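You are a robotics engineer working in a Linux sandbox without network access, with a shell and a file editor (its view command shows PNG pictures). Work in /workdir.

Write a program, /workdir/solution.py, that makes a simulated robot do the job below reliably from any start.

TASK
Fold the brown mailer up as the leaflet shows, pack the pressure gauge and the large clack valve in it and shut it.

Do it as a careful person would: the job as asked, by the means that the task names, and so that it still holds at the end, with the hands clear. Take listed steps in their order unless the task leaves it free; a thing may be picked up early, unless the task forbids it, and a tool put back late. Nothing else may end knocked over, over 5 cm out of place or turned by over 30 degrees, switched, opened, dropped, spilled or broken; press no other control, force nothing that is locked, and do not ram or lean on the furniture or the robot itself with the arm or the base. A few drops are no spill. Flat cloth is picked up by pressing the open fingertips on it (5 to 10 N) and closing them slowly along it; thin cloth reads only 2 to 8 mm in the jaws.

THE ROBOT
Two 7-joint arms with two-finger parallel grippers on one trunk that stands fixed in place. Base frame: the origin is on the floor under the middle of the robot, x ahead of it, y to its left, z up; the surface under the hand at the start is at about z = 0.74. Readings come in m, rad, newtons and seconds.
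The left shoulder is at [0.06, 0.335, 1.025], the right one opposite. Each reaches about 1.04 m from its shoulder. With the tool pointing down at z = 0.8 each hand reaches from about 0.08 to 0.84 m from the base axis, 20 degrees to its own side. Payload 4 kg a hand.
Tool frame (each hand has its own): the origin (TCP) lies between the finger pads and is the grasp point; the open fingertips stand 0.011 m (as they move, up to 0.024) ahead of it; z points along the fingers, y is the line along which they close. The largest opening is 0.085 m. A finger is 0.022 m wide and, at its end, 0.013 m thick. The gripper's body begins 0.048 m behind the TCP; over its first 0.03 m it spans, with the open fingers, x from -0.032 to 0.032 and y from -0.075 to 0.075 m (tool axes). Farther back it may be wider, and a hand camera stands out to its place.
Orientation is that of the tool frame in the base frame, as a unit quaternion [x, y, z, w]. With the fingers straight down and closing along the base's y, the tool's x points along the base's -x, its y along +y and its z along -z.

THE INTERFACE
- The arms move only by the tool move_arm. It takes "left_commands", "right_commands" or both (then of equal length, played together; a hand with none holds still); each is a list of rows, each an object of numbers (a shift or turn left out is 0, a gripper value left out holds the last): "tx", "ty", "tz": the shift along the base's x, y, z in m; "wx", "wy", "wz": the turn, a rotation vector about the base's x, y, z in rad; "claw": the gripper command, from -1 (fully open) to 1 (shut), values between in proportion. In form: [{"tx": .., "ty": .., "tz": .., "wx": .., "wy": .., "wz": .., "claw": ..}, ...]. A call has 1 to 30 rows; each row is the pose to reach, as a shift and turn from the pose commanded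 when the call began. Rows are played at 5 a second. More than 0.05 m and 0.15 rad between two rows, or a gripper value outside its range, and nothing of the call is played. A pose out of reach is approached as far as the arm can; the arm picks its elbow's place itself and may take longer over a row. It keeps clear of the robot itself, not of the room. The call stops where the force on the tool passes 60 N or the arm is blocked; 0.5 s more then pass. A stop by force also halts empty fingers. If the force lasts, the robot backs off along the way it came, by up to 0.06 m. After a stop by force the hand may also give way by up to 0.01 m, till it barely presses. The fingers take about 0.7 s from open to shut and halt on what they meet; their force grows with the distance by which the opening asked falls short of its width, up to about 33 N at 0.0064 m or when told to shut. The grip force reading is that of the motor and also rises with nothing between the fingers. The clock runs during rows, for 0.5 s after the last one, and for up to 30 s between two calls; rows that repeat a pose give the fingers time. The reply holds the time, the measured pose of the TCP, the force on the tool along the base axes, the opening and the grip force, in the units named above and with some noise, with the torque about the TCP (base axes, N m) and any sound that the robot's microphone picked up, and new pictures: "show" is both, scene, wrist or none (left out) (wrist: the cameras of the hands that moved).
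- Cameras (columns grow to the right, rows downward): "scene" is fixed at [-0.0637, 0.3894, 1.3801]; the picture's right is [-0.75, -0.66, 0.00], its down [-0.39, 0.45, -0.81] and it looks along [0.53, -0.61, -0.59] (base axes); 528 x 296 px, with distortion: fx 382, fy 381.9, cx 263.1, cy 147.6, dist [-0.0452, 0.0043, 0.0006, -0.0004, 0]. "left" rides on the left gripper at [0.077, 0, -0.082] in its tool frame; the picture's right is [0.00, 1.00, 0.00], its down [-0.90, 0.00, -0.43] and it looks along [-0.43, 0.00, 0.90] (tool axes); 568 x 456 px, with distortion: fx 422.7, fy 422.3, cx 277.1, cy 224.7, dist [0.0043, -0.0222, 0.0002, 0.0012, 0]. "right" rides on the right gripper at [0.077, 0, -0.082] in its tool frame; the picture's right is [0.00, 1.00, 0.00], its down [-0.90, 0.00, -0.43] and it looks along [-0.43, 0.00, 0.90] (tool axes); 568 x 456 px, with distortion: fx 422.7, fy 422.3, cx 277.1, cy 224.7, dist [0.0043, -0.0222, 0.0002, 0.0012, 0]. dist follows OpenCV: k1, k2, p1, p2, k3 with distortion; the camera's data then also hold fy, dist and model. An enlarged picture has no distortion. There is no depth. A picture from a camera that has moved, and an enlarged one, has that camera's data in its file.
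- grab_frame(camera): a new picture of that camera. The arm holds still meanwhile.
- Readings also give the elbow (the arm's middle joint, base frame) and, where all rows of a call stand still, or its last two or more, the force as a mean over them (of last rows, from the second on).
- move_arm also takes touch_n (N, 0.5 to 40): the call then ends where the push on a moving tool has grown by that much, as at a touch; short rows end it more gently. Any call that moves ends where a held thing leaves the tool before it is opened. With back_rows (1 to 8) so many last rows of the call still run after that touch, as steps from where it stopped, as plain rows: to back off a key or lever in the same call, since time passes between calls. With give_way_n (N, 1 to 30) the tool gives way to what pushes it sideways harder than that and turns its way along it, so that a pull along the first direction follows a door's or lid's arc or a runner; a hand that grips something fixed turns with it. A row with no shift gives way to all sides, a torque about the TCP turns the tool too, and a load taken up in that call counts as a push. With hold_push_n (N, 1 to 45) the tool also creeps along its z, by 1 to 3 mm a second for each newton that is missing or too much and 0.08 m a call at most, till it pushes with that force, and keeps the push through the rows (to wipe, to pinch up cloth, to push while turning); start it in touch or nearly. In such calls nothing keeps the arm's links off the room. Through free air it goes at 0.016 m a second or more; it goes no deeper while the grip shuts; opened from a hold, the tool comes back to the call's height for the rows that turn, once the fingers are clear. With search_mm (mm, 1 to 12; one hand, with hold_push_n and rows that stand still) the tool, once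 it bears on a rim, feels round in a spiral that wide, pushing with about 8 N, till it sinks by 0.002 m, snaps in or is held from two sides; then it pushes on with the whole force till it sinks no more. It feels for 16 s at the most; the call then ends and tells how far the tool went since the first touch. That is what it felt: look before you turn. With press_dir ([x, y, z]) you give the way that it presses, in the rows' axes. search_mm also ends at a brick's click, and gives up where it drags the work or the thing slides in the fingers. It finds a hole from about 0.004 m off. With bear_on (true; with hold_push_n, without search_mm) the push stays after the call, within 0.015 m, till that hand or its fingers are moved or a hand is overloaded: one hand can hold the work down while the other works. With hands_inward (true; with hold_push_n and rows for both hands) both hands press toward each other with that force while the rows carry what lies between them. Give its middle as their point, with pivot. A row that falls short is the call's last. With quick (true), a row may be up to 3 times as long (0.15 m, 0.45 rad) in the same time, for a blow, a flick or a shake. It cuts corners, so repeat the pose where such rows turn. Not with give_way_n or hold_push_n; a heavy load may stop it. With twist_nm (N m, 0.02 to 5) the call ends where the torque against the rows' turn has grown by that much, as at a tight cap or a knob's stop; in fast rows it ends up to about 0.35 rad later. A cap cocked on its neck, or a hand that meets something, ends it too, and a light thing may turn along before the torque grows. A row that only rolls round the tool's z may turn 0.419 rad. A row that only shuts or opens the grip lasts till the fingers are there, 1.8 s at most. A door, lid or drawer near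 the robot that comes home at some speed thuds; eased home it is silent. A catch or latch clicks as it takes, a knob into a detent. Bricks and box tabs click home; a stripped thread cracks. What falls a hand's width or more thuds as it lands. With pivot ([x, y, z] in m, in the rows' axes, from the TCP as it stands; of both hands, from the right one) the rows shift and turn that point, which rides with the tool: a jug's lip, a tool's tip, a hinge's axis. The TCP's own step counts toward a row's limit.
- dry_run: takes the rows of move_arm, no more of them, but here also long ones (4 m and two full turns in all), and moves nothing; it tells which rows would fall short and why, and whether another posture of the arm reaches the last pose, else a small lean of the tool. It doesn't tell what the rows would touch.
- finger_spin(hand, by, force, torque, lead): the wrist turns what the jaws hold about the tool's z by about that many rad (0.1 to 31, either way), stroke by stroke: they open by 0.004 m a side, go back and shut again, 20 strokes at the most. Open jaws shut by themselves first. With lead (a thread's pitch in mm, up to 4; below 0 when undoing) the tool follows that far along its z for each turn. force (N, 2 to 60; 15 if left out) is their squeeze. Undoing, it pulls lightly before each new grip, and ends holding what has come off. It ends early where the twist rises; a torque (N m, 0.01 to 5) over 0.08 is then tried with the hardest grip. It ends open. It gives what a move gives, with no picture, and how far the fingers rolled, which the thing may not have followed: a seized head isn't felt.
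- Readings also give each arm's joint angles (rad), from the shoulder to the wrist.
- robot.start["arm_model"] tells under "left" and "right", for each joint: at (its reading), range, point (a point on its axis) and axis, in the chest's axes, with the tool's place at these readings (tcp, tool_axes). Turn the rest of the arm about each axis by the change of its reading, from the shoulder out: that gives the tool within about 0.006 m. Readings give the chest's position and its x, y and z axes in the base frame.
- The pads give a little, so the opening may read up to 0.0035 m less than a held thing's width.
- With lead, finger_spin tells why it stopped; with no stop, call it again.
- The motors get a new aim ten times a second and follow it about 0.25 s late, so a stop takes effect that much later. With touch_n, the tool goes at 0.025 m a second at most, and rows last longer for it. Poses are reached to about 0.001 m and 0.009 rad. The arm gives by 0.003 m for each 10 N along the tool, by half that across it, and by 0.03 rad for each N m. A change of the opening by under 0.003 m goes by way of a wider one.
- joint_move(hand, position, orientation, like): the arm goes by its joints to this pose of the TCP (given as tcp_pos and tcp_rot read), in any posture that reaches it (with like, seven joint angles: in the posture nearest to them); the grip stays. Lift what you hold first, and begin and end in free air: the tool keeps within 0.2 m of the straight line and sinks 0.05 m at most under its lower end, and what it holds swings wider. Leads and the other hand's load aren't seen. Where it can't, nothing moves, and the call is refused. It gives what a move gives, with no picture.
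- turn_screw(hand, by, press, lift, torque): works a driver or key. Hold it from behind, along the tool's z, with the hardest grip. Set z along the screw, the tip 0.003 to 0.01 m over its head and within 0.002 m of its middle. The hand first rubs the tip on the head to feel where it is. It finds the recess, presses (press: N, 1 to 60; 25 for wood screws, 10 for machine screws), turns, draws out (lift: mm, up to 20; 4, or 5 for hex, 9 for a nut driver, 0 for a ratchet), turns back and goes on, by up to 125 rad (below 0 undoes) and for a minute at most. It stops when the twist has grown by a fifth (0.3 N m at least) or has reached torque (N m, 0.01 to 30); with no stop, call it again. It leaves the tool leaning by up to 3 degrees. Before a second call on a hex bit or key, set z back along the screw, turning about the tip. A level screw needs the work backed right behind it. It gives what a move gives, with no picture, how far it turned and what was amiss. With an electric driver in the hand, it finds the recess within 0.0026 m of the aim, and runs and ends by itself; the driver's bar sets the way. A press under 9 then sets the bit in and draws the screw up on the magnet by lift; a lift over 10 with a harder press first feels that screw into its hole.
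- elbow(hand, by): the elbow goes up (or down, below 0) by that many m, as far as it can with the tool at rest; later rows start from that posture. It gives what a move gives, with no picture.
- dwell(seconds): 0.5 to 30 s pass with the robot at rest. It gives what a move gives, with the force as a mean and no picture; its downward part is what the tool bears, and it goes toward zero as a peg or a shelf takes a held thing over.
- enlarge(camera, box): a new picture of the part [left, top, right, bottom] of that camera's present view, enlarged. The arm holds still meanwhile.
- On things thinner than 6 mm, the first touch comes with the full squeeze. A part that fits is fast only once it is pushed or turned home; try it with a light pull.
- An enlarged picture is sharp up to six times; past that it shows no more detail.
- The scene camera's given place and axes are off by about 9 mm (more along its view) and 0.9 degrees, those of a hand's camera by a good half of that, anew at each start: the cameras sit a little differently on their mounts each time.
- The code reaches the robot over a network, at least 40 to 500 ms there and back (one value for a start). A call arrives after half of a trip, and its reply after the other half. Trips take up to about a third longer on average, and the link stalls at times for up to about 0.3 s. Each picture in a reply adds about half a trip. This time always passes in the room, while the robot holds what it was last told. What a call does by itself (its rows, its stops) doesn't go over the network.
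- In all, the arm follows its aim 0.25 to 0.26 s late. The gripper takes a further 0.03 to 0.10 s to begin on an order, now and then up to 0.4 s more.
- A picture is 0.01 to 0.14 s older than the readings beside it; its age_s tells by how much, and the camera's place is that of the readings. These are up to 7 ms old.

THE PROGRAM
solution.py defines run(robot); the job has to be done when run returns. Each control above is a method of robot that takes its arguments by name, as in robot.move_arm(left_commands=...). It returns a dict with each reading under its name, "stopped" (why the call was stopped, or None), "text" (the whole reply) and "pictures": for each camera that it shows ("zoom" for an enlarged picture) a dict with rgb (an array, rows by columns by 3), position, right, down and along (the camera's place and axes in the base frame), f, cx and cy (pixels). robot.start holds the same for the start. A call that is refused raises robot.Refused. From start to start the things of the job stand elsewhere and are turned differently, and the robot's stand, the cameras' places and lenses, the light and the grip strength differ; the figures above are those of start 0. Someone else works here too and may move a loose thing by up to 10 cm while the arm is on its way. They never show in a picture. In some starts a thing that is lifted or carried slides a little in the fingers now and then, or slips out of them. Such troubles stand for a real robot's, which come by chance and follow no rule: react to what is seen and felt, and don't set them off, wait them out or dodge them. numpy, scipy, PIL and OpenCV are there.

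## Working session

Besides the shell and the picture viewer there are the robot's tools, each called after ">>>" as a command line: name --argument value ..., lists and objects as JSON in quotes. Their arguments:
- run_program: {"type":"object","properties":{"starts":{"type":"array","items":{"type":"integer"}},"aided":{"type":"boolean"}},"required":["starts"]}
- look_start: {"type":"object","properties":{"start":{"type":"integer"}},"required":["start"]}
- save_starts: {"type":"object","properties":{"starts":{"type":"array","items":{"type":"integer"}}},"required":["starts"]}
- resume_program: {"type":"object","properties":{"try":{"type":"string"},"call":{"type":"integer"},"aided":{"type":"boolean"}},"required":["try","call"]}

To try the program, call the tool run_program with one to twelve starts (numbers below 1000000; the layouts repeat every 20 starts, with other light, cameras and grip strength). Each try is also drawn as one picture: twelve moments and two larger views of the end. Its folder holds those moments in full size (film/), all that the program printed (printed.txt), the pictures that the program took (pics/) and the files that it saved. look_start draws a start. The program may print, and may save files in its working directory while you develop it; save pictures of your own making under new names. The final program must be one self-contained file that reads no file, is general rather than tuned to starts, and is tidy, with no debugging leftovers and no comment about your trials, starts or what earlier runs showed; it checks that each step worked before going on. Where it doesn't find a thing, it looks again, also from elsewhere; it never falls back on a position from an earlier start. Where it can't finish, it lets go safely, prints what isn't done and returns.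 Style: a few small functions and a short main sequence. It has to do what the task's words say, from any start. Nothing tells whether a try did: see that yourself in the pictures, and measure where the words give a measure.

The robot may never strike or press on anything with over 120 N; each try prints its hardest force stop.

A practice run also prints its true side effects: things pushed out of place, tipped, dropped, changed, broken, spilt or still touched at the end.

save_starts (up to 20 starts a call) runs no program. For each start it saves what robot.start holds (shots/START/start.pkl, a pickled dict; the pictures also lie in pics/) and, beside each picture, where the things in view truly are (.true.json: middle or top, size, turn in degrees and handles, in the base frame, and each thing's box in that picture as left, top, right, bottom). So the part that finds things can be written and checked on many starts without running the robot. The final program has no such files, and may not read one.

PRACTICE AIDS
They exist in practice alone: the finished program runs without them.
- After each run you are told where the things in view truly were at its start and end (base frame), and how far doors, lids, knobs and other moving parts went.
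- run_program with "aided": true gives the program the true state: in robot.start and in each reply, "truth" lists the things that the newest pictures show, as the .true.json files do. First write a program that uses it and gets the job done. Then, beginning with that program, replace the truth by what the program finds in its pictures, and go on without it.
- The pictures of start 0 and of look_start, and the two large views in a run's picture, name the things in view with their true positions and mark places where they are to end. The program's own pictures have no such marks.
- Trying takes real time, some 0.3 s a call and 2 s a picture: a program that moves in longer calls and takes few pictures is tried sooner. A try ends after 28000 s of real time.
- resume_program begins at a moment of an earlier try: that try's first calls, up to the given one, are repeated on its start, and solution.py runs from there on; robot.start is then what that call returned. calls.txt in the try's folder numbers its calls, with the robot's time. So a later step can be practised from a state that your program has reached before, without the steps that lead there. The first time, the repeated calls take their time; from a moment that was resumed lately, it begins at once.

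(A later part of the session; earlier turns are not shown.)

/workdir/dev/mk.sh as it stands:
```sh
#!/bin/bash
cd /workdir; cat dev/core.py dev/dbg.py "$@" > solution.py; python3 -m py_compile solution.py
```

```bash
cd /workdir; python3 dev/summ.py '068_*' | cut -c1-420; python3 dev/log.py 068_start44 'fold_flaps|shut_lid' | cut -c1-210
```

```text
068_start40: park[26] park[43] slide[57] cb[64] 14 rf[80] 87 rb[102] 87/87/0 ears[126] off1,5,4 78/58/89/84/85/85 sq[151] off1,6,4 87/88 bend[167] 13/2/12/2 pinch[174] 74/75 sides[176] 86/88/94/94/12/12 latch[182] off2,5,0 86/86/87/92/88/91 pack[207] off-6,0,-1 wing[251] 172/0 wing[256] 172/153 tuck[261] 56/3 nudge[266] 86/87 shut[272] 90/89/86
068_start41: slide[23] cb[39] 14 rf[55] 87 rb[77] 87/86/0 ears[101] off3,5,2 80/75/86/84/84/87 sq[126] off2,5,2 87/87 bend[142] 10/2/11/1 pinch[149] 76/75 sides[151] 85/87/92/92/16/16 latch[157] 85/85/86/93/90/90 pack[182] off-5,0,0 wing[228] 172/0 wing[233] 172/156 tuck[238] off2,5,1 56/3 nudge[243] off3,4,1 86/89 shut[249] 91/88/85
068_start42: park[26] park[43] slide[57] cb[74] 14 rf[90] 87 rb[112] 87/87/1 ears[136] off2,8,2 76/67/87/82/85/84 sq[161] off2,8,2 87/88 bend[177] 13/2/14/1 pinch[184] 76/76 sides[186] 86/88/92/91/18/17 latch[192] 86/86/83/96/86/93 pack[219] off-6,0,0 wing[265] off-1,6,0 172/0 wing[270] off-1,5,0 172/154 tuck[275] off-1,7,1 56/3 nudge[280] off0,7,1 91/88 shut[286] 90/89/86
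068_start43: park[26] slide[40] cb[56] 14 rf[72] 87 rb[94] 87/87/0 ears[118] off3,6,3 78/62/88/82/86/85 sq[143] off3,6,3 87/88 bend[159] 12/2/12/1 pinch[166] 74/74 sides[168] 87/88/91/92/15/15 latch[174] off3,4,0 87/86/84/96/89/90 pack[199] wing[244] 172/0 wing[249] 172/155 tuck[254] off1,5,1 54/3 nudge[259] off2,5,1 89/89 shut[265] 90/89/87
068_start44: park[26] park[43] slide[57] cb[82] 14 rf[98] off-1,5,0 86 rb[120] 86/86/1 ears[144] off3,8,0 81/80/88/81/85/86 sq[178] off3,8,0 84/87 bend[194] 12/4/10/1 pinch[201] 73/76 sides[203] 84/87/85/84/22/22 latch[209] 84/84/86/93/89/90 pack[234] off-6,0,-1 wing[280] 172/0 wing[285] 172/155 tuck[290] off1,5,1 54/4 nudge[295] off2,5,1 90/89 shut[301] f24 off0,23,9 59/-4/84
068_start45: park[26] slide[40] cb[66] 18 rf[82] 87 rb[104] 87/87/1 ears[128] off2,6,2 79/64/86/83/85/87 sq[153] off2,6,2 88/88 bend[169] 12/1/12/2 pinch[176] 75/76 sides[178] 86/88/91/91/15/16 latch[183] 86/85/83/96/88/92 pack[208] off-6,0,0 wing[252] 172/0 wing[257] 172/155 tuck[262] 55/3 nudge[267] 89/89 shut[273] 91/89/86
068_start46: park[26] slide[40] cb[54] 15 rf[70] 87 rb[92] 87/87/0 ears[116] off1,6,3 74/58/88/85/84/84 sq[141] off1,7,3 88/88 bend[157] 13/2/12/3 pinch[164] 77/75 sides[166] 86/88/94/94/14/13 latch[172] 86/86/86/93/88/91 pack[198] off-7,1,-1 wing[245] 172/0 wing[250] 172/158 tuck[255] off0,5,1 55/3 nudge[260] 90/91 shut[266] 91/89/86
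068_start47: park[26] slide[40] cb[74] 14 rf[90] 87 rb[112] 87/86/1 ears[136] off1,5,3 78/57/86/86/86/87 sq[161] off1,5,3 88/87 bend[177] 13/1/13/2 pinch[184] 75/74 sides[186] 87/87/94/94/12/13 latch[192] 87/86/83/96/86/93 pack[217] off-5,-1,0 wing[263] 172/0 wing[268] 172/155 tuck[273] 54/3 nudge[278] 90/89 shut[284] 90/89/87
068_start48: slide[23] cb[37] 14 rf[53] off-1,5,0 87 rb[75] 87/87/0 ears[99] off1,5,3 75/59/86/85/84/85 sq[124] off0,6,3 87/88 bend[140] 13/2/12/2 pinch[147] 74/76 sides[149] 86/88/92/93/12/12 latch[154] 86/86/86/93/89/91 pack[179] wing[226] 172/0 wing[231] 172/156 tuck[236] 55/3 nudge[241] off2,4,1 88/90 shut[247] 91/89/86
068_start49: park[26] park[43] slide[57] cb[93] 15 rf[109] off-1,5,0 87 rb[131] 87/86/0 ears[155] off2,5,2 79/60/90/85/86/84 sq[180] off2,6,2 88/87 bend[196] off1,-4,0 0/0/-1/1 pinch[202] off1,-4,0 0/-1 bend[205] 8/3/8/0 pinch[212] 70/76 sides[214] 83/87/88/88/18/20 latch[220] off3,4,-1 84/84/82/98/85/94 pack[245] off-8,0,0 wing[300] 172/0 wing[305] 172/156 tuck[310] 55/4 nudge[315] 90/90 shut[321] 91/89/84
068_start50: slide[23] cb[49] 14 rf[65] 87 rb[87] 87/87/0 ears[111] off1,6,3 74/60/88/84/84/87 sq[136] off1,6,3 87/88 bend[152] 12/3/14/2 pinch[159] 76/77 sides[161] 86/88/92/93/12/11 latch[166] off4,4,0 86/86/84/95/89/90 pack[193] wing[239] off-1,6,0 172/0 wing[244] off1,5,1 172/155 tuck[249] off0,5,1 55/3 nudge[254] off2,-5,0 84/89 shut[260] 91/89/86
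068_start58: park[26] park[43] slide[57] cb[91] 15 rf[107] off0,5,0 86 rb[129] 86/86/1 ears[161] off4,2,3 77/77/85/88/85/87 sq[195] off4,1,3 87/87 bend[211] 14/1/12/2 pinch[218] 76/75 sides[220] 85/87/95/95/13/13 latch[226] off4,4,0 86/86/82/97/89/90 pack[254] off-6,0,-1 wing[298] 172/0 wing[303] 172/154 tuck[308] off1,5,1 55/3 nudge[313] off2,4,1 89/89 shut[319] 90/89/86
274 t706 fold_flaps:990/locate:512/look:467 L -167,-43,218.3 g85.4 f0,0,0 e3,-3,-2 R 169,-30,220.4 g85.1 f1,0,1 | lt=86 rt=89 lfe=89 lo=90 li=93 rfe=89 ro=90 ri=90 lbe=89 box-6,0,-0.7
275 t707 look:468 L -162,-52,218.7 g85.4 f0,0,0 e3,-3,-1 R 174,-31,220.7 g85.1 f-1,1,1 | box-6,0,-0.7
276 t708 look:469 L -162,-52,218.5 g85.4 f0,0,0 e3,-3,-2 R 174,-31,220.6 g85.1 f0,0,0 | box-6,0,-0.7 FIT 0.92 err 0.5,-0.1,0.3 FIT 0.92 err 0.5,-0.1,0.4 FIT 0.92 err 0.5,-0.1,0.4
277 t714 fold_flaps:991 L -192,19,174.3 g45.1 f0,-1,0 R 120,62,186.9 g45.1 f1,0,1 e1,0,-2 |
278 t715 fold_flaps:993 R 55,61,124.6 g45.1 f0,-1,1 |
279 t717 fold_flaps:994 R 53,61,122.1 g2.8 f-1,0,0 | L=6 box0,2,-0.4
280 t720 fold_wing:960 L -107,114,107.0 g60.6 f0,0,1 e-2,1,-2 | box0,3,-0.3
281 t724 fold_wing:961 L -51,63,107.4 g60.6 f-2,0,1 | lw=137 box0,3,-0.5
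282 t726 fold_wing:963 L -50,60,105.0 g6.6 f0,-2,0 | lw=172 box-1,3,-0.4
283 t728 fold_flaps:998 R 53,61,123.4 g29.9 f0,1,0 | box0,4,0.5
284 t730 fold_flaps:999 R 139,61,206.9 g29.9 f0,0,0 | box1,4,0.8
285 t732 fold_wing:960 R 105,113,107.9 g60.2 f0,-1,0 | box1,4,1.5
286 t736 fold_wing:961 R 50,62,105.6 g60.2 f1,1,0 | rw=134 box0,5,0.6
287 t741 fold_wing:963 R 50,53,103.9 g17.3 f-1,3,-1 | rw=155 box1,2,0.3
288 t743 leave_wing:967 R 53,45,107.5 g50.0 f1,-1,0 e0,-1,-2 | rw=121 box1,5,1.3
289 t745 leave_wing:968 R 144,34,158.5 g50.0 f0,0,-1 | rw=89 box2,5,2.5
290 t749 fold_tuck:983 R 45,105,250.1 g0.0 f0,0,0 | box2,5,2.5
291 t756 fold_tuck:984 R 105,40,241.5 g0.0 f0,0,0 e-1,-1,-2 | T=54 box1,5,0.8
292 t757 fold_tuck:984 R 188,29,242.8 g0.0 f-1,0,0 e-2,0,-2 | box1,5,1.3
293 t758 leave_wing:967 L -53,49,108.9 g49.5 f-1,1,0 e0,3,-1 | lw=122 L=1 box2,5,0.7
294 t760 leave_wing:968 L -145,37,159.8 g49.5 f0,0,1 e-2,1,0 | lw=104 box2,5,0.7
295 t766 square_left_wing:976 L -25,27,117.9 g0.3 f1,-1,0 e0,2,-1 | box2,5,0.7
296 t770 square_left_wing:977 L -37,-36,160.1 g0.3 f0,-1,1 | lw=90 L=-1 box2,5,0.7
297 t772 fold_flaps:1005 L -168,-38,200.0 g0.3 f1,0,0 e2,2,0 | box2,5,0.7
298 t772 look:467 L -169,-39,207.0 g0.3 f0,0,0 R 188,29,242.8 g0.0 f-1,1,0 e-2,0,-2 | box2,5,0.7
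299 t774 look:468 L -164,-49,219.2 g85.2 f-1,0,-1 R 175,-29,220.4 g85.4 f-1,-1,1 | box2,5,0.7
300 t775 look:469 L -164,-49,219.1 g85.2 f1,1,0 R 176,-29,220.1 g85.4 f-1,0,0 | box2,5,0.7 FIT 0.98 err 0.6,-0.2,0.1 FIT 0.98 err 0.6,-0.2,0.1 FIT 0.98 err 0.6,-0.2,0.1
301 t783 shut_lid:1016/hold:204 L -128,-12,180.9 g29.8 f0,0,0 |
302 t788 hold:204 L -86,-16,72.7 g29.8 f1,0,0 |
303 t789 hold:205 L -86,-15,63.3 g29.8 f0,0,1 e0,0,9 | STOP touch
304 t791 hold:207 L -85,-15,63.0 g30.5 f-2,-2,18 |
305 t795 shut_lid:1018 R 32,49,212.3 g42.4 f0,0,0 |
306 t801 shut_lid:1019 R 31,3,142.5 g71.8 f3,-8,22 e-1,-2,8 | L=30
307 t806 shut_lid:1020 R 31,-22,83.8 g43.4 f0,-2,3 e-1,-1,2 | T=-10 L=81 box-3,26,8.9
308 t808 shut_lid:1022 R 32,-32,74.5 g42.9 f1,0,2 | T=-30 L=89 box-1,23,8.6
309 t810 shut_lid:1024 R 32,-53,76.7 g85.2 f0,0,1 | T=-6 box-1,23,8.6
310 t812 shut_lid:1026 R 32,-59,62.1 g85.2 f1,2,3 | T=-10 L=96 box-1,23,8.6
311 t818 dwell:200 L -87,-10,60.3 g30.6 f-4,3,17 R 32,-60,62.3 g85.2 f2,1,4 | box-1,23,8.7
312 t820 shut_lid:1029 R 31,-61,71.6 g85.2 f0,0,1 | T=-4 L=91 box0,23,8.7
313 t824 shut_lid:1030 R 201,-60,250.6 g85.2 f0,0,0 | L=59 box0,23,8.8
314 t825 release:212 L -89,-11,90.6 g29.8 f1,0,0 e-2,0,-14 | lfe=89 lbe=89 box0,23,8.8
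315 t826 release:214 L -118,-9,130.9 g29.8 f1,0,0 e1,2,0 | box0,23,8.8
316 t830 shut_lid:1032 L -148,-1,168.8 g85.1 f1,0,0 e2,-1,-1 | box0,23,8.8
317 t831 shut_lid:1033 L -148,-1,168.9 g85.1 f0,-1,0 e2,-1,-1 | box0,23,8.8
```

View /workdir/runs/068_start44/film.png

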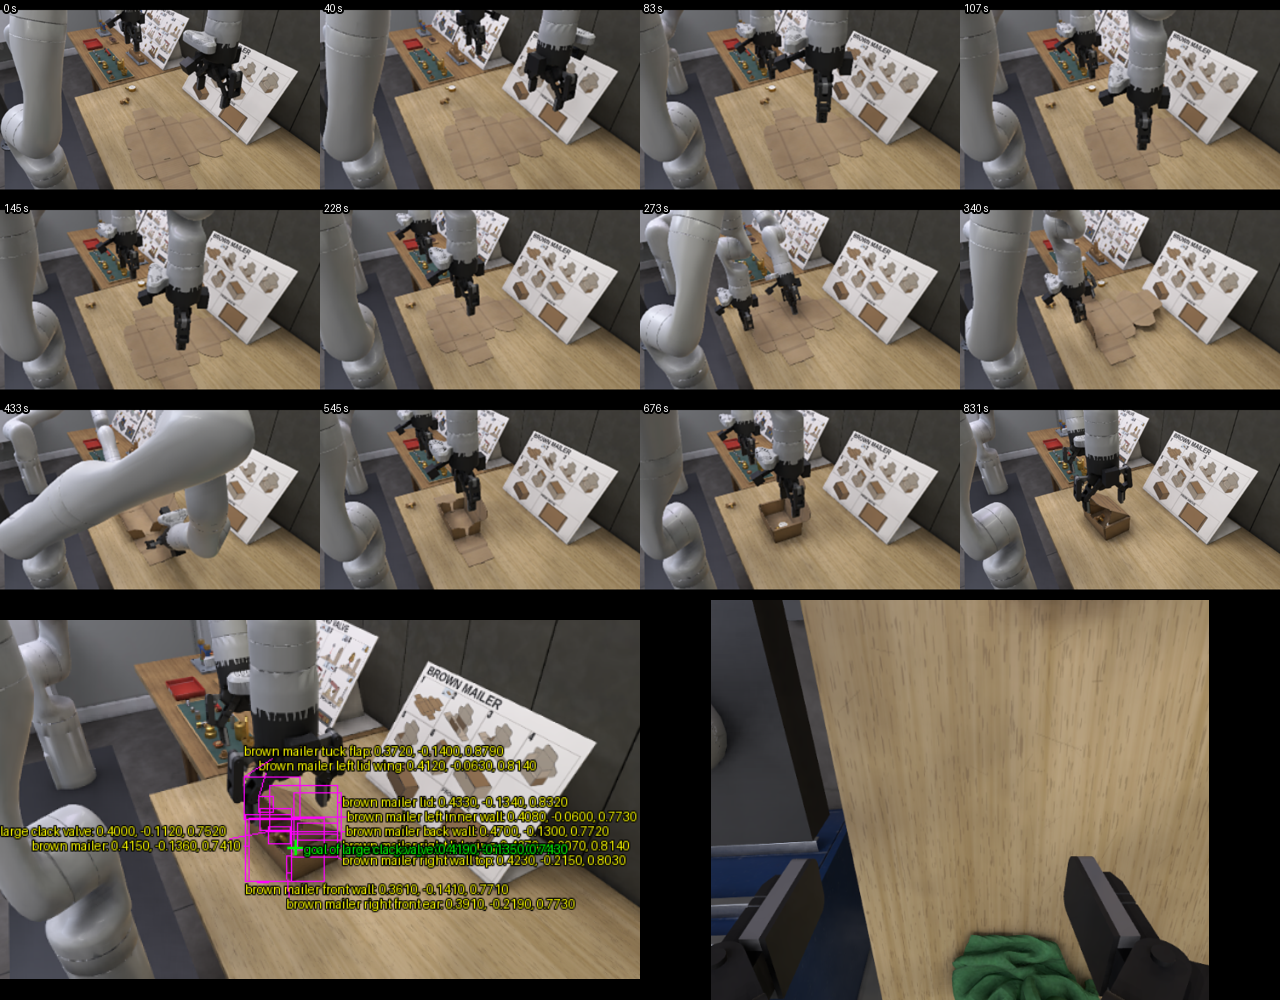

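```bash
cd /workdir && ls && wc -l src/*.py && cat src/mk.sh && cat src/a_core.py
```

```text
__pycache__
dev
my
pics
runs
shots
solution.py
src
start0
  214 src/a_core.py
  214 src/b_eyes.py
  236 src/c_place.py
  371 src/d_fold.py
   43 src/e_main.py
   39 src/shim.py
 1117 total
#!/bin/sh
cd /workdir; cat src/a_core.py src/b_eyes.py src/c_place.py src/d_fold.py src/e_main.py > solution.py
[ "$1" = dbg ] && cat src/shim.py >> solution.py
[ -n "$2" ] && cat "$2" >> solution.py
python3 -m py_compile solution.py; wc -l solution.py
"""Folds the brown mailer, packs the pressure gauge and the clack valve in it and shuts it.

Lengths are in mm and angles in degrees. Most moves are given in the box frame: its origin lies on the table under the
middle of the mailer's floor, X points to the right side wall and Y to the lid.
"""
import re
from contextlib import suppress
from functools import partial

import cv2
import numpy as np
from numpy.linalg import norm
from scipy.optimize import least_squares
from scipy.spatial.transform import Rotation as Rot

TABLE = 740.
HANDS = ('left', 'right')
SIDE = {'left': -1, 'right': 1}
HAND = {-1: 'left', 1: 'right'}
SHOULDER = {'left': np.array([60., 335, 1025 - TABLE]), 'right': np.array([60., -335, 1025 - TABLE])}
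POSTURE = [-0.2, 0.3, -0.4, 1.5, 0.1, 1.4, 2.4]
DOWN = Rot.from_quat([0, 1, 0, 0])
UP = np.array([0., 0, 1])
LEVEL = np.array([1., 1, 0])


class NotDone(Exception):
    """A step has not worked."""


def check(ok, trouble):
    if not ok:
        raise NotDone(trouble)


def until_done(step, trouble, times=3):
    """Repeats a step, which is told the number of its attempt, until it reports success."""
    check(any(step(attempt) for attempt in range(times)), trouble)


def vec(*a):
    return np.array(a, float)


def unit(v):
    return np.asarray(v, float) / norm(v)


def sind(a):
    return np.sin(np.radians(a))


def cosd(a):
    return np.cos(np.radians(a))


def turn(x=0., y=0., z=0.):
    return Rot.from_rotvec([x, y, z], degrees=True)


def placed(pose, points):
    """Points of a frame with this x, y and yaw, in the base frame."""
    return np.asarray(points) @ turn(z=pose[2]).as_matrix().T + [pose[0], pose[1], 0]


# ---------------------------------------------------------------- moving the arms

def tool(spin=0., lean_x=0., lean_y=0.):
    """Tool axes in the box frame. Spin 0 closes along X with the camera in front; the wrist leans toward +X, +Y."""
    return turn(-lean_y, lean_x) * turn(z=90 + spin) * DOWN


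def tip(gap=0., x=0., y=0.):
    """A point at the fingers' ends, in tool axes."""
    return vec(x, y, 24 - 13 * (gap / 85) ** 2)


def lean_and_spin(hand, R):
    """Splits an orientation into a lean and a spin that lies within the wrist's range."""
    z = -R.apply(UP)
    axis = np.cross(UP, z)
    lean = axis / max(norm(axis), 1e-9) * np.degrees(np.arccos(np.clip(z[2], -1, 1)))
    spin = (turn(*lean).inv() * R * DOWN.inv()).as_rotvec(degrees=True)[2]
    low = -50 if hand == 'left' else -310
    return vec(lean[0], lean[1], (spin - low) % 360 + low)


class Arms:
    """Moves points of the tools along paths in the box frame. Heights count from the table."""

    def __init__(self, robot):
        self.robot, self.reply, self.box = robot, robot.start, vec(0, 0, -90)
        self.aim = {h: self.measured(h) for h in HANDS}
        self.grip, self.pressing, self.clicks = {h: 85. for h in HANDS}, {}, 0

    @property
    def axes(self):
        return turn(z=self.box[2])

    def local(self, p):
        return self.axes.inv().apply(p - self.box * LEVEL)

    def measured(self, hand):
        return 1000 * vec(*self.reply[hand + '_tcp_pos']) - TABLE * UP, Rot.from_quat(self.reply[hand + '_tcp_rot'])

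    def gap(self, hand):
        return 1000 * self.reply[hand + '_finger_gap']

    def force(self, hand):
        return self.axes.inv().apply(self.reply[hand + '_ft_force'])

    def where(self, hand, point=tip(), aimed=False):
        p, R = self.aim[hand] if aimed else self.measured(hand)
        return self.local(p + R.apply(point))

    def turned(self, hand):
        return self.axes.inv() * self.aim[hand][1]

    def settle(self, *hands):
        """Counts later moves from the measured pose, which takes out the arm's standing error."""
        self.aim.update({h: self.measured(h) for h in hands})

    def unwind(self):
        """Gives the arms a posture with the elbows up, from which each wrist is free to spin its own way round."""
        for hand, s in SIDE.items():
            self.reply = self.robot.joint_move(hand=hand, position=[0.45, -0.28 * s, 1.09], like=POSTURE,
                                               orientation=list((turn(z=-30 * s) * DOWN).as_quat()))
        self.settle(*HANDS)

    def row(self, p, R, point, gap):
        return placed(self.box, p - R.apply(point)), self.axes * R, gap

    def rows(self, hand, poses, point=tip(), gap=None, pace=35.):
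        """Cuts a path into rows of at most pace mm."""
        p, R = self.aim[hand]
        a, q0, rows = p + R.apply(point), lean_and_spin(hand, R), []
        for p, R in poses:
            b, q1 = placed(self.box, p), lean_and_spin(hand, self.axes * R)
            n = int(max(norm(b - a) / pace, norm(q1 - q0) / 6)) + 1
            for k in np.arange(1, n + 1) / n:
                q = q0 + (q1 - q0) * k
                R = turn(q[0], q[1]) * turn(z=q[2]) * DOWN
                rows.append((a + (b - a) * k - R.apply(point), R, gap))
            a, q0 = b, q1
        return rows

    def command(self, hand, p, R, gap):
        values = [*(p - self.aim[hand][0]) / 1000, *(R * self.aim[hand][1].inv()).as_rotvec()]
        values += [] if gap is None else [np.clip(1 - gap / 42.5, -1, 1)]
        return dict(zip(('tx', 'ty', 'tz', 'wx', 'wy', 'wz', 'claw'), map(float, values)))

    def distance(self, rows, k):
        return sum(norm(rows[h][k][0] - self.aim[h][0]) + 300 * (rows[h][k][1] * self.aim[h][1].inv()).magnitude()
                   for h in rows)

    def send(self, rows, **options):
        self.reply = self.robot.move_arm(**{h + '_commands': [self.command(h, *row) for row in rows[h]] for h in rows},
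                                         **options)
        self.clicks += self.reply['text'].count('click')
        for hand in rows:
            p, R, gap = rows[hand][-1]
            self.aim[hand], self.grip[hand] = (p, R), self.grip[hand] if gap is None else gap
        short = re.search(r'out of reach.*?row (\d+)', self.reply['text'])
        if self.reply['stopped'] or short or 'hold_push_n' in options:
            self.settle(*rows)
        return self.reply['stopped'], int(short[1]) if short else 30

    def play(self, rows, may_stop=False, **options):
        """Plays rows for one or both hands; False if stopped. Goes on after a short row or card that springs free."""
        count, first, springs = max(map(len, rows.values())), 0, 0
        rows = {h: r + r[-1:] * (count - len(r)) for h, r in rows.items()}
        may_stop = may_stop or 'touch_n' in options or 'hold_push_n' in options
        while first < count:
            stop, played = self.send({h: rows[h][first:first + 30] for h in rows}, **options)
            if not stop:
                first += played
            elif 'left the tool' in stop and not may_stop and springs < 3:
                played = range(first, first + int(re.search(r'row (\d+)', stop)[1]))
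                first, springs = min(played, key=lambda k: self.distance(rows, k)), springs + 1
            else:
                check(may_stop, 'the arm was stopped: ' + stop)
                return False
        return True

    def paths(self, poses, point=tip(), gap=None, pace=35., push=None, **options):
        if push is not None:
            options.update(hold_push_n=float(norm(push)), press_dir=list(self.axes.apply(unit(push))))
        return self.play({h: self.rows(h, poses[h], point, gap, pace) for h in poses}, **options)

    def path(self, hand, poses, point=tip(), **options):
        return self.paths({hand: poses}, point, **options)

    def go(self, hand, p, R, point=tip(), rest=0, **options):
        return self.path(hand, [(vec(*p), R)] * (1 + rest), point, **options)

    def shift(self, hand, by, **options):
        return self.go(hand, self.where(hand, aimed=True) + by, self.turned(hand), **options)

    def dwell(self, seconds):
        self.reply = self.robot.dwell(seconds=seconds)

    def hold(self, hand, p, R, point, gap, force, slant=0.):
        """Presses the mailer down at p until release; the slant offsets the arm's sideways give."""
        self.path(hand, [(p + [30 * SIDE[hand], 0, 100], R), (p + 11 * UP, R)], point, gap=gap)
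        self.go(hand, p - 6 * UP, R, point, touch_n=3)
        self.pressing[hand] = unit(slant * unit((self.local(SHOULDER[hand]) - p) * LEVEL) - UP)
        self.shift(hand, 0, rest=5, push=force * self.pressing[hand], bear_on=True)
        check(norm(self.where(hand, point) - p) < 12 and self.force(hand)[2] > force / 2, 'holding the mailer down')

    def release(self, hand, rise=60):
        clear = self.where(hand) - 45 * self.pressing.pop(hand)
        self.go(hand, clear, self.turned(hand), pace=15, rest=1)
        self.settle(hand)
        self.shift(hand, [30 * SIDE[hand], 0, rise])
```

```bash
cd /workdir && cat src/d_fold.py src/e_main.py
```

```text
# ---------------------------------------------------------------- raising the front and back walls

FRONT, BACK = vec(0, -1, 0), vec(0, 1, 0)


def arc(out, length, angle):
    return length * (out * cosd(angle) + UP * sind(angle))


def on_wall(x, out, angle, radius=50):
    """A point on the outer face of the front or the back wall."""
    return vec(x, 0, 1.5) + 51.5 * out + arc(out, radius, angle) + arc(out, 1.5, angle - 90)


def pin(job, hand, angles, *hold):
    """Holds the mailer down with one hand and measures it with the other, again if it had been moved."""
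    for _ in range(3):
        expected = job.box
        job.hold(hand, *hold)
        locate(job, angles, [HAND[-SIDE[hand]]])
        if norm(job.box - expected) < 9:
            return
        job.release(hand)
    raise NotDone('holding the mailer down')


def pin_floor(job, x, y, angles):
    pin(job, 'left', angles, vec(x, y, 3), tool(0, -32), tip(y=7.5), 0, 38, 0.35)


def pin_flap(job, s, angles):
    pin(job, HAND[s], angles, vec(s * 146, 0, 10), tool(-90 * s, 45 * s), tip(85), 80, 35)


def lift_edge(job, x, length, push, top):
    """Lifts the front edge by friction about a crease that far behind it, then lets it go; False if it slipped."""
    R, P, edge = tool(), tip(x=-11), vec(x, -112, 0)
    beside, crease, lifted = edge + 8 * FRONT, edge - length * FRONT, True
    job.path('right', [(beside + [60, -15, 110], R), (beside + 50 * UP, R)] + [(beside + 8 * UP, R)] * 2, P, gap=0)
    job.settle('right')
    for height in (0, 1.3):  # Level with the table's top, the finger may catch on the table's own edge.
        job.path('right', [(beside + height * UP, R)] * 2 + [(edge + 2 * FRONT + height * UP, R)], P)
        if job.force('right') @ FRONT < 3:
            break
    job.shift('right', 0, rest=3, push=-push * FRONT)
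    for low in range(0, top, 18):
        start = job.where('right', P) - arc(FRONT, length, low)
        job.path('right', [(start + arc(FRONT, length, a), R) for a in np.linspace(low, low + 18, 7)[1:]], P,
                 pace=7, push=-arc(FRONT, push, low + 4))
        lifted = job.force('right') @ FRONT > 2.5
        if not lifted:
            break
    job.path('right', [(crease + arc(FRONT, length + 10, a), R) for a in (low + 10, top * 0.6, top / 3, top / 3)], P, pace=25)
    job.settle('right')
    return lifted


def crease_back(job, attempt):
    """Lays the blank square and bends its back crease once, so that the lid's end stands off the table."""
    set_out(job)
    pin_floor(job, -22, 85, FLAT)
    lifted = at_work_place(job, 2) and lift_edge(job, -22, 163, 12 + 2 * attempt, 54)
    job.shift('right', [80, 0, 60])
    job.release('left')
    return lifted


def overbend(job, x, out, R):
    """Holds a wall far over for a while, so that it springs back to upright; False if the finger feels no wall."""
    P = tip(x=-11)
    job.path('right', [(on_wall(x, out, a), R) for a in (135, 150, 150)], P, pace=4)
    p = job.where('right', P)
    reached = np.degrees(np.arctan2(p[2] - 1.5, p @ out - 51.5))
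    job.go('right', on_wall(x, out, 150 + np.clip(145.3 - reached, 0, 8)), R, P, pace=4)
    job.dwell(8)
    return norm(job.force('right')) > 3


def raise_front(job):
    R, leant, P = tool(), tool(0, 15), tip(x=-11)
    pin_floor(job, 24, 25, BACK_CREASED)
    until_done(lambda attempt: lift_edge(job, 24, 60, 16 + attempt, 36), 'lifting the front wall', 4)
    job.path('right', [(vec(24, y, z), R) for y, z in ((-120, 22), (-120, 2), (-114, 2))], P, pace=25)
    job.shift('right', 0, rest=5, push=4 * BACK)
    start = job.where('right', P) - arc(FRONT, 60, 13)
    job.path('right', [(start + arc(FRONT, 60, a), R) for a in np.linspace(13, 45, 8)[1:]], P, pace=10, push=4 * BACK)
    job.path('right', [(vec(35, -75, 31), tool(0, 6)), (vec(55, -45, 32), leant), (on_wall(55, FRONT, 122, 46), leant),
                       (on_wall(55, FRONT, 133), leant)], P, pace=12)
    felt = overbend(job, 55, FRONT, leant)
    job.path('right', [(on_wall(55, FRONT, 130), leant), (on_wall(55, FRONT, 110), leant), (vec(55, -80, 50), tool(0, 10)),
                       (vec(55, -85, 90), R)], P, pace=15)
    job.release('left', 110)
    check(felt, 'raising the front wall')


def raise_back(job):
    """Pushes the back wall up by the lid's end, then slides down the lid onto the wall itself."""
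    R, P, rest = tool(-180), tip(x=-11), BACK_CREASED['back']

    def at(a):
        if a > 90:
            return on_wall(0.4 * a - 76, BACK, a, np.interp(a, [90, 97, 105, 115, 122, 130], [205, 150, 125, 100, 75, 50])), R
        return vec(-40, 51.5, 1.5 - np.interp(a, [rest, rest + 10, 88], [34, 28, 8])) + arc(BACK, 211, a), R

    pin_flap(job, -1, FRONT_UP)
    job.path('right', [(vec(60, 100, 160), tool(-90)), *[(vec(-40, 274, z), tool(-180, 0, -8)) for z in (130, 18)],
                       (vec(-40, 260, 18), R)], P, gap=0)
    job.path('right', [at(a) for a in [*np.linspace(rest, 30, 8), *np.linspace(32, 90, 24), *np.linspace(92, 128, 18)]], P)
    felt = overbend(job, -22, BACK, R)
    job.path('right', [at(a) for a in (140, 128, 122, 115, 105, 97, 90)] + [(vec(-40, 170, z), R) for z in (205, 260)], P)
    job.path('right', [(vec(150, 170, 260), tool(-120, 20)), (vec(220, 0, 150), tool(-90, 45))])
    job.release('left', 40)
    check(felt, 'raising the back wall')


# ---------------------------------------------------------------- folding the ears in

def fold_ear(job, s, end):
    """Sweeps an ear far inward with a fingertip and holds it there a moment."""
    def at(a):
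        r = np.interp(a, [40, 90], [43, 38])
        return (vec(s * (80 + r * cosd(a)), end * (53 - r * sind(a)), np.interp(a, [100, 140], [14, 15.5])),
                tool(-90 * s, s * np.interp(a, [100, 140], [45, 55])))

    R = at(0)[1]
    sweep = [*np.arange(-35, 10, 7), *np.linspace(14, 143, 14), *[143] * 17, *np.arange(130, 40, -15)]
    around = [(vec(s * x, end * y, z), R) for x, y, z in ((160, 20, 35), (156, 55, 18), (152, 78, 14), (140, 82, 14),
                                                              (125, 82, 14))]
    job.path(HAND[s], around[:1], gap=0)
    job.path(HAND[s], [*around[1:], *map(at, sweep), (vec(s * 140, end * 25, 30), R)], pace=20)


def fold_ears(job, s):
    """Folds both ears of a side in and nudges them into line."""
    hand, R, P = HAND[s], tool(-90 * s, 45 * s), tip(24)
    fold_ear(job, s, -1)
    fold_ear(job, s, 1)
    job.path(hand, [(vec(s * 135, 0, 20), R)] * 3, P, gap=24)
    job.path(hand, [(vec(s * x, 0, z), R) for x, z in ((84, 15), (84, 15), (84, 15), (110, 18), (165, 70))], P, pace=10)


def square_walls(job):
    """Nudges the front and back walls upright again."""
    R = tool()
    job.path('left', [(vec(-150, -70, 130), tool(45, -20)), (vec(-35, -98, 110), R), (vec(-35, -95, 45), R)], gap=0)
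    job.path('left', [(vec(-35, y, 45), R) for y in (-75, -62, -62, -62)], pace=6)
    job.path('left', [(vec(-35, y, z), R) for y, z in ((-90, 45), (-90, 100), (-40, 240), (160, 240), (160, 185))])
    job.path('left', [(vec(-35, y, z), R) for y, z in ((90, 188), (53, 195), (53, 195), (53, 195))], pace=12)
    job.path('left', [(vec(-35, 95, 195), R), (vec(-35, 95, 245), R), (vec(-170, 20, 245), R)])


def fold_all_ears(job):
    """Each hand folds the ears of its side while the other holds the mailer; False if an ear still stands out."""
    pin_flap(job, -1, EARS_OUT)
    fold_ears(job, 1)
    job.release('left', 40)
    pin_flap(job, 1, EARS_OUT)
    fold_ears(job, -1)
    square_walls(job)
    job.release('right', 40)
    views = job.look_at_mailer(-85, 240, spin=180) + locate(job, WALLS)
    return not any(view.left_behind(job.box, EARS_OUT, WALLS) for view in views)


# ---------------------------------------------------------------- raising the side walls and rolling them over

def outer_tip(s, gap):
    return tip(max(gap, 3), y=-s * max(gap, 3) / 2)


def key_of(job, sides=(-1, 1)):
    """X and Z of the outer fingertip, the outward lean and the gap, as a mean over hands in mirror image."""
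    keys = []
    for s in sides:
        x, _, z = job.where(HAND[s], outer_tip(s, job.grip[HAND[s]]), aimed=True)
        keys.append((s * x, z, np.degrees(np.arcsin(-s * job.turned(HAND[s]).apply(UP)[0])), job.grip[HAND[s]]))
    return np.mean(keys, 0)


def jaws(job, keys, sides=(-1, 1), y=0., pace=8., **options):
    """Moves hands in mirror image through such keys. The gap changes in steps that the gripper takes directly."""
    rows, a = {HAND[s]: [] for s in sides}, key_of(job, sides)
    gap = a[3]
    for b in np.array(keys, float):
        for x, z, lean, wanted in np.linspace(a, b, int(max(abs(b - a) / [pace, pace, 5, 9])) + 2)[1:]:
            gap = wanted if abs(wanted - gap) >= 3.5 or wanted == 0 else gap
            for s in sides:
                rows[HAND[s]].append(job.row(vec(s * x, y, z), tool(0, s * lean), outer_tip(s, gap), gap))
        a = b
    job.play(rows, **options)


def bend_flaps(job):
    """Lifts the ends of both side flaps by friction, beside their tabs, so that their upper creases give way."""
    beside_tab, squeeze = dict(y=-28), dict(y=-28, hold_push_n=5.5, hands_inward=True)
    job.paths({h: [(vec(SIDE[h] * 178, -28, 100), tool(0, 4 * SIDE[h]))] for h in HANDS}, tip(85), gap=85)
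    jaws(job, [(219, 8, 4, 85)] * 2, pace=30, **beside_tab)
    job.settle(*HANDS)
    jaws(job, [(219, -0.8, 4, 85), (219, -0.8, 4, 85), (209, -0.8, 4, 85)], **beside_tab)
    jaws(job, [(209, -0.8, 4, 85)] * 4, **squeeze)
    x = key_of(job)[0]
    jaws(job, [(x + 58 * (cosd(a) - 1), 68 * sind(a), 4, 85) for a in np.linspace(0, 40, 14)[1:]], **squeeze)
    x = key_of(job)[0]
    if x > 185:
        jaws(job, [(x - 8, 49, 4, 85), (x - 14, 52, 4, 85)], pace=4, **beside_tab)
    jaws(job, [(203, 46, 4, 85), (214, 35, 10, 70), (222, 18, 20, 45)], **beside_tab)
    return x > 185


def grip_flaps(job):
    """Bends the side flaps, pushes their ends upright and pinches them; False if a hand holds no card."""
    if bend_flaps(job):
        jaws(job, [(222, 18, 20, 45), (220, 3, 20, 45), (205, 3, 20, 45), (195.3, 16, 24, 45), (183.3, 29, 28, 45),
                   (170.3, 38.4, 30, 45)], pace=6)
        jaws(job, [(147, 30, 0, 30)] + [(147, 30, 0, 0)] * 3)
        if all(1.5 < job.gap(hand) < 5 for hand in HANDS):
            return True
        jaws(job, [(180, 36, 0, 60), (195, 100, 0, 60)])
    locate(job, WALLS)
    return False


def raise_sides(job):
    """Draws the outer walls up by the flaps' ends, then pushes them upright and the ends over the ears."""
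    def link(a):
        return 147 + 59 * (cosd(a) - cosd(7)), 30 + 59 * (sind(a) - sind(7)), 0, 0

    until_done(lambda _: grip_flaps(job), 'gripping the side flaps', 4)
    jaws(job, [link(a) for a in (*np.linspace(12, 66, 11), *[66] * 7, 58, 50, 42, 34, 34)])
    x, z = link(34)[:2]
    jaws(job, [(x + 30, z + 6, 0, 60), (x + 30, z + 6, 0, 60), (x + 45, 125, 5, 60)], pace=15)
    jaws(job, [(235, 110, 25, 60), (225, 30, 33, 60)], pace=20)
    jaws(job, [(150, 24, 48, 60), (115, 32, 48, 60), (86, 44, 48, 60), (86, 44, 48, 60)], y=-8)
    jaws(job, [astride(165, 40, 44), astride(180, 40, 42), astride(200, 40, 36), astride(200, 40, 36)], y=-8)


def astride(angle, radius, height):
    """The key that has one fingertip on the outer wall at this height, the other on the inner wall at this angle."""
    x = 85 - (77.5 + radius * cosd(angle) + 1.5 * sind(angle))
    z = height - (63 + radius * sind(angle) - 1.5 * cosd(angle))
    return 85, height, np.degrees(np.arctan2(-z, x)), np.hypot(x, z)


def latch_side(job, s):
    """Rolls an inner wall down, pinches it to the outer one and presses on top till its tab is in the slot."""
    hand, clicks = HAND[s], job.clicks
    for key in [astride(220, 46, 28), astride(237, 52, 17), (85, 11, 0, 27)] + [(85, 8, 0, gap) for gap in (20, 14, 9, 0)]:
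        jaws(job, [key] * 2, [s], y=-8)
    thickness = job.gap(hand)
    jaws(job, [(90, 8, 0, 22)] * 3, [s], y=-8)
    jaws(job, [(90, 80, 0, 22)], [s], y=-8, pace=20)
    job.go(hand, (s * 80, -8, 76), tool(), gap=0, rest=2)
    job.go(hand, (s * 80, -8, 60), tool(), touch_n=15)
    job.path(hand, [(vec(s * 80, -8, 80), tool()), (vec(s * 190, -8, 130), tool(0, s * 15))])
    check(thickness < 12 and job.clicks > clicks, f'latching the {hand} side wall')


# ---------------------------------------------------------------- packing

def pack(job, name, x):
    """Brings a thing low to the left wall, lifts it over and sets it on the mailer's floor."""
    R = tool(0, -np.sign(x) * 8, -2)

    def way(start):
        wide = min(start[0], -225)
        low = [start, vec(wide, start[1], 28), vec(wide, -5, 28), vec(-150, -5, 28), vec(-140, -5, 80)]
        return [(p, tool()) for p in low] + [(vec(x, -3, 80), R), (vec(x, -3, 25), R)]

    locate(job, TRAY)
    carry(job, name, way, 8, lambda p: all(abs(job.local(p)) < [70, 45, 1]))
    job.go('left', (-170, -40, 130), tool())


# ---------------------------------------------------------------- folding the lid's flaps and shutting it

def on_lid(x, up, inward=0., angle=-4.):
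    """A point of the lid, shut by this angle. The back wall comes upright as the lid starts to shut."""
    hinge = vec(x, np.interp(angle, [-4, 10], [56.8, 54]), 62.4)
    return hinge + arc(FRONT, up, 90 - angle) + arc(FRONT, inward, -angle)


def on_wing(s, angle, up=48):
    return on_lid(s * (72 + 38 * cosd(angle)), up, 38 * sind(angle))


def on_tuck(angle):
    out = 1.5 + 11 * abs(cosd(angle))
    return on_lid(35, 99.6 + 42 * cosd(angle) + out * sind(angle), 42 * sind(angle) - out * cosd(angle))


def fold_wing(job, s, gap):
    """Sweeps a wing round with one finger of the open hand, then pinches it toward the lid."""
    hand, R, P = HAND[s], tool(-90 * s, 45 * s), tip(60, y=-34 * s)
    job.path(hand, [(on_wing(s, -30) + [50 * s, 0, 50], R), (on_wing(s, -30), R)], P, gap=60)
    job.path(hand, [(on_wing(s, a, np.interp(a, [30, 125], [48, 43])), R)
                    for a in (*np.linspace(-30, 30, 9), *np.linspace(42, 125, 8), 125, 125)], P)
    job.go(hand, on_lid(50 * s, 43, max(1, gap / 2 - 1.5)), R, tip(gap), gap=gap, rest=5 + gap)


def leave_wing(job, s):
    job.go(HAND[s], on_lid(50 * s, 43, 14), tool(-90 * s, 45 * s), gap=50, rest=2)
    job.shift(HAND[s], [90 * s, -10, 50], pace=15)


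def square_left_wing(job):
    """Nudges the wing that served as a handle back to a right angle."""
    R = tool(0, 0, -40)
    way = [(-150, 70, 100), (-25, 70, 100), (-25, 54, 36), (-55, 54, 36), (-55, 54, 36), (-55, 54, 36), (-35, 54, 36),
           (-35, 90, 100)]
    job.path('left', [(on_lid(*p), R) for p in way[:3]], gap=0)
    job.path('left', [(on_lid(*p), R) for p in way[3:]], pace=12)


def fold_tuck(job):
    R = tool(0, 18)
    sweep = [-15, *np.linspace(-8, 27, 6), *np.linspace(40, 112, 8), *[112] * 5, *np.linspace(100, 40, 5)]
    job.path('right', [(on_lid(150, 190, 30), tool(-45, 30)), (on_lid(45, 190, -35), R)], gap=0)
    job.path('right', [(on_tuck(a), R) for a in sweep] + [(on_lid(50, 180, 20), R), (on_lid(190, 180, 40), R)])


def fold_flaps(job):
    """The right hand steadies the lid for the left wing; the left keeps hold of that for the other wing and the tuck."""
    R, p = tool(-90, 45), on_lid(52, 60)
    locate(job, TRAY)
    job.paths({'left': [(vec(-190, 20, 170), tool(45, -30))],
               'right': [(vec(200, 0, 170), tool(-45, 30)), (p - 90 * R.apply(UP), R)]}, gap=45)
    job.go('right', p, R, pace=20, rest=1)
    job.shift('right', 0, gap=0, rest=2)
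    check(job.gap('right') > 1.5, 'gripping the lid')
    fold_wing(job, -1, 0)
    check(job.gap('left') > 5, 'folding the left wing')
    job.shift('right', 0, gap=30, rest=2)
    job.shift('right', -120 * R.apply(UP))
    fold_wing(job, 1, 16)
    leave_wing(job, 1)
    fold_tuck(job)
    leave_wing(job, -1)
    square_left_wing(job)
    job.go('left', (-170, -40, 200), tool())
    check(not any(view.left_behind(job.box, TRAY, FLAPS) for view in locate(job, FLAPS)), "folding the lid's flaps")


def shut_lid(job):
    """One fingertip swings the lid down while the other keeps the tuck bent, till the tuck is inside the front wall."""
    def at(angle, clear=0):
        lean = np.interp(angle, [0, 55], [-8, 20])
        up = 99.6 - 39 * cosd(70 - angle + lean) / sind(110)
        return on_lid(32, up, -1.5 - clear, angle), tool(-90, 0, -lean)

    job.hold('left', vec(-77, -15, 66), tool(-90, -30), tip(30, x=-11), 30, 18)
    P, (p, R) = tip(42, y=21), at(-3, 9)
    job.path('right', [(vec(150, 20, 240), tool(-60)), (p + 75 * UP, R), (p + 65 * UP, R)], P, gap=42)
    job.path('right', [(p, R)] * 3 + [at(a) for a in np.arange(0, 26, 2)], P, pace=8)
    job.path('right', [at(a) for a in np.arange(26, 67, 2)], P, pace=8)
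    inside = [(vec(32, y, z), tool(-90, 0, -lean)) for y, z, lean in ((-6.7, 87, 17), (-9, 82, 13), (-10.5, 77, 8))]
    job.path('right', inside, P, pace=3)
    p, R = inside[-1][0], tool(-90)
    job.play({'right': [job.row(p, R, tip(gap, y=gap / 2), gap) for gap in (50, 58, 66, 75, 85, 85)]})
    P = tip(85, y=42.5)
    job.go('right', (32, -18, 61), R, P, pace=3, touch_n=12)
    job.dwell(6)
    down = job.where('right', P)[2] < 64
    job.go('right', (32, -18, 72), R, P, pace=3, rest=3)
    job.path('right', [(vec(32, -18, 130), R), (vec(200, -18, 250), R)], P, pace=20)
    job.release('left', 40)
    job.go('left', (-150, 0, 170), tool(-90, -20), tip(85), gap=85, rest=15)
    job.shift('left', 0, show='wrist')
    view = View(job.reply['pictures']['left'], job.cameras['left'])
    check(down and 'lid' not in view.left_behind(job.box, AJAR, SHUT), 'shutting the lid')


# ---------------------------------------------------------------- the job

def fold_tray(job):
    job.unwind()
    survey(job)
    until_done(lambda attempt: crease_back(job, attempt), 'creasing the back wall', 4)
    raise_front(job)
    raise_back(job)
    until_done(lambda _: fold_all_ears(job), 'folding the ears in', 2)
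    raise_sides(job)
    latch_side(job, -1)
    latch_side(job, 1)


def let_go(job, hand):
    """Ends a hold, sets down a thing that is in the jaws, opens them and lifts the hand clear."""
    if hand in job.pressing:
        job.release(hand)
    if job.grip[hand] == 0 and job.gap(hand) > 25:
        job.shift(hand, (4 - job.where(hand)[2]) * UP, touch_n=4)
    job.shift(hand, 0, gap=max(job.gap(hand), 20) + 10, rest=3, may_stop=True)
    job.shift(hand, max(0, 260 - job.where(hand)[2]) * UP, pace=20, may_stop=True)


def run(robot):
    job = Job(robot)
    to_do = [('fold the mailer up', fold_tray),
             ('pack the pressure gauge', partial(pack, name='pressure gauge', x=26)),
             ('pack the clack valve', partial(pack, name='clack valve', x=-28)),
             ("fold the lid's flaps", fold_flaps),
             ('shut the mailer', shut_lid)]
    try:
        while to_do:
            to_do[0][1](job)
            to_do.pop(0)
        print('The mailer is folded, packed and shut.')
    except (NotDone, robot.Refused) as trouble:
        print(f'Trouble: {trouble}. Not done:', ', '.join(name for name, _ in to_do))
        for hand in reversed(HANDS):
            with suppress(NotDone, robot.Refused):
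                let_go(job, hand)
```

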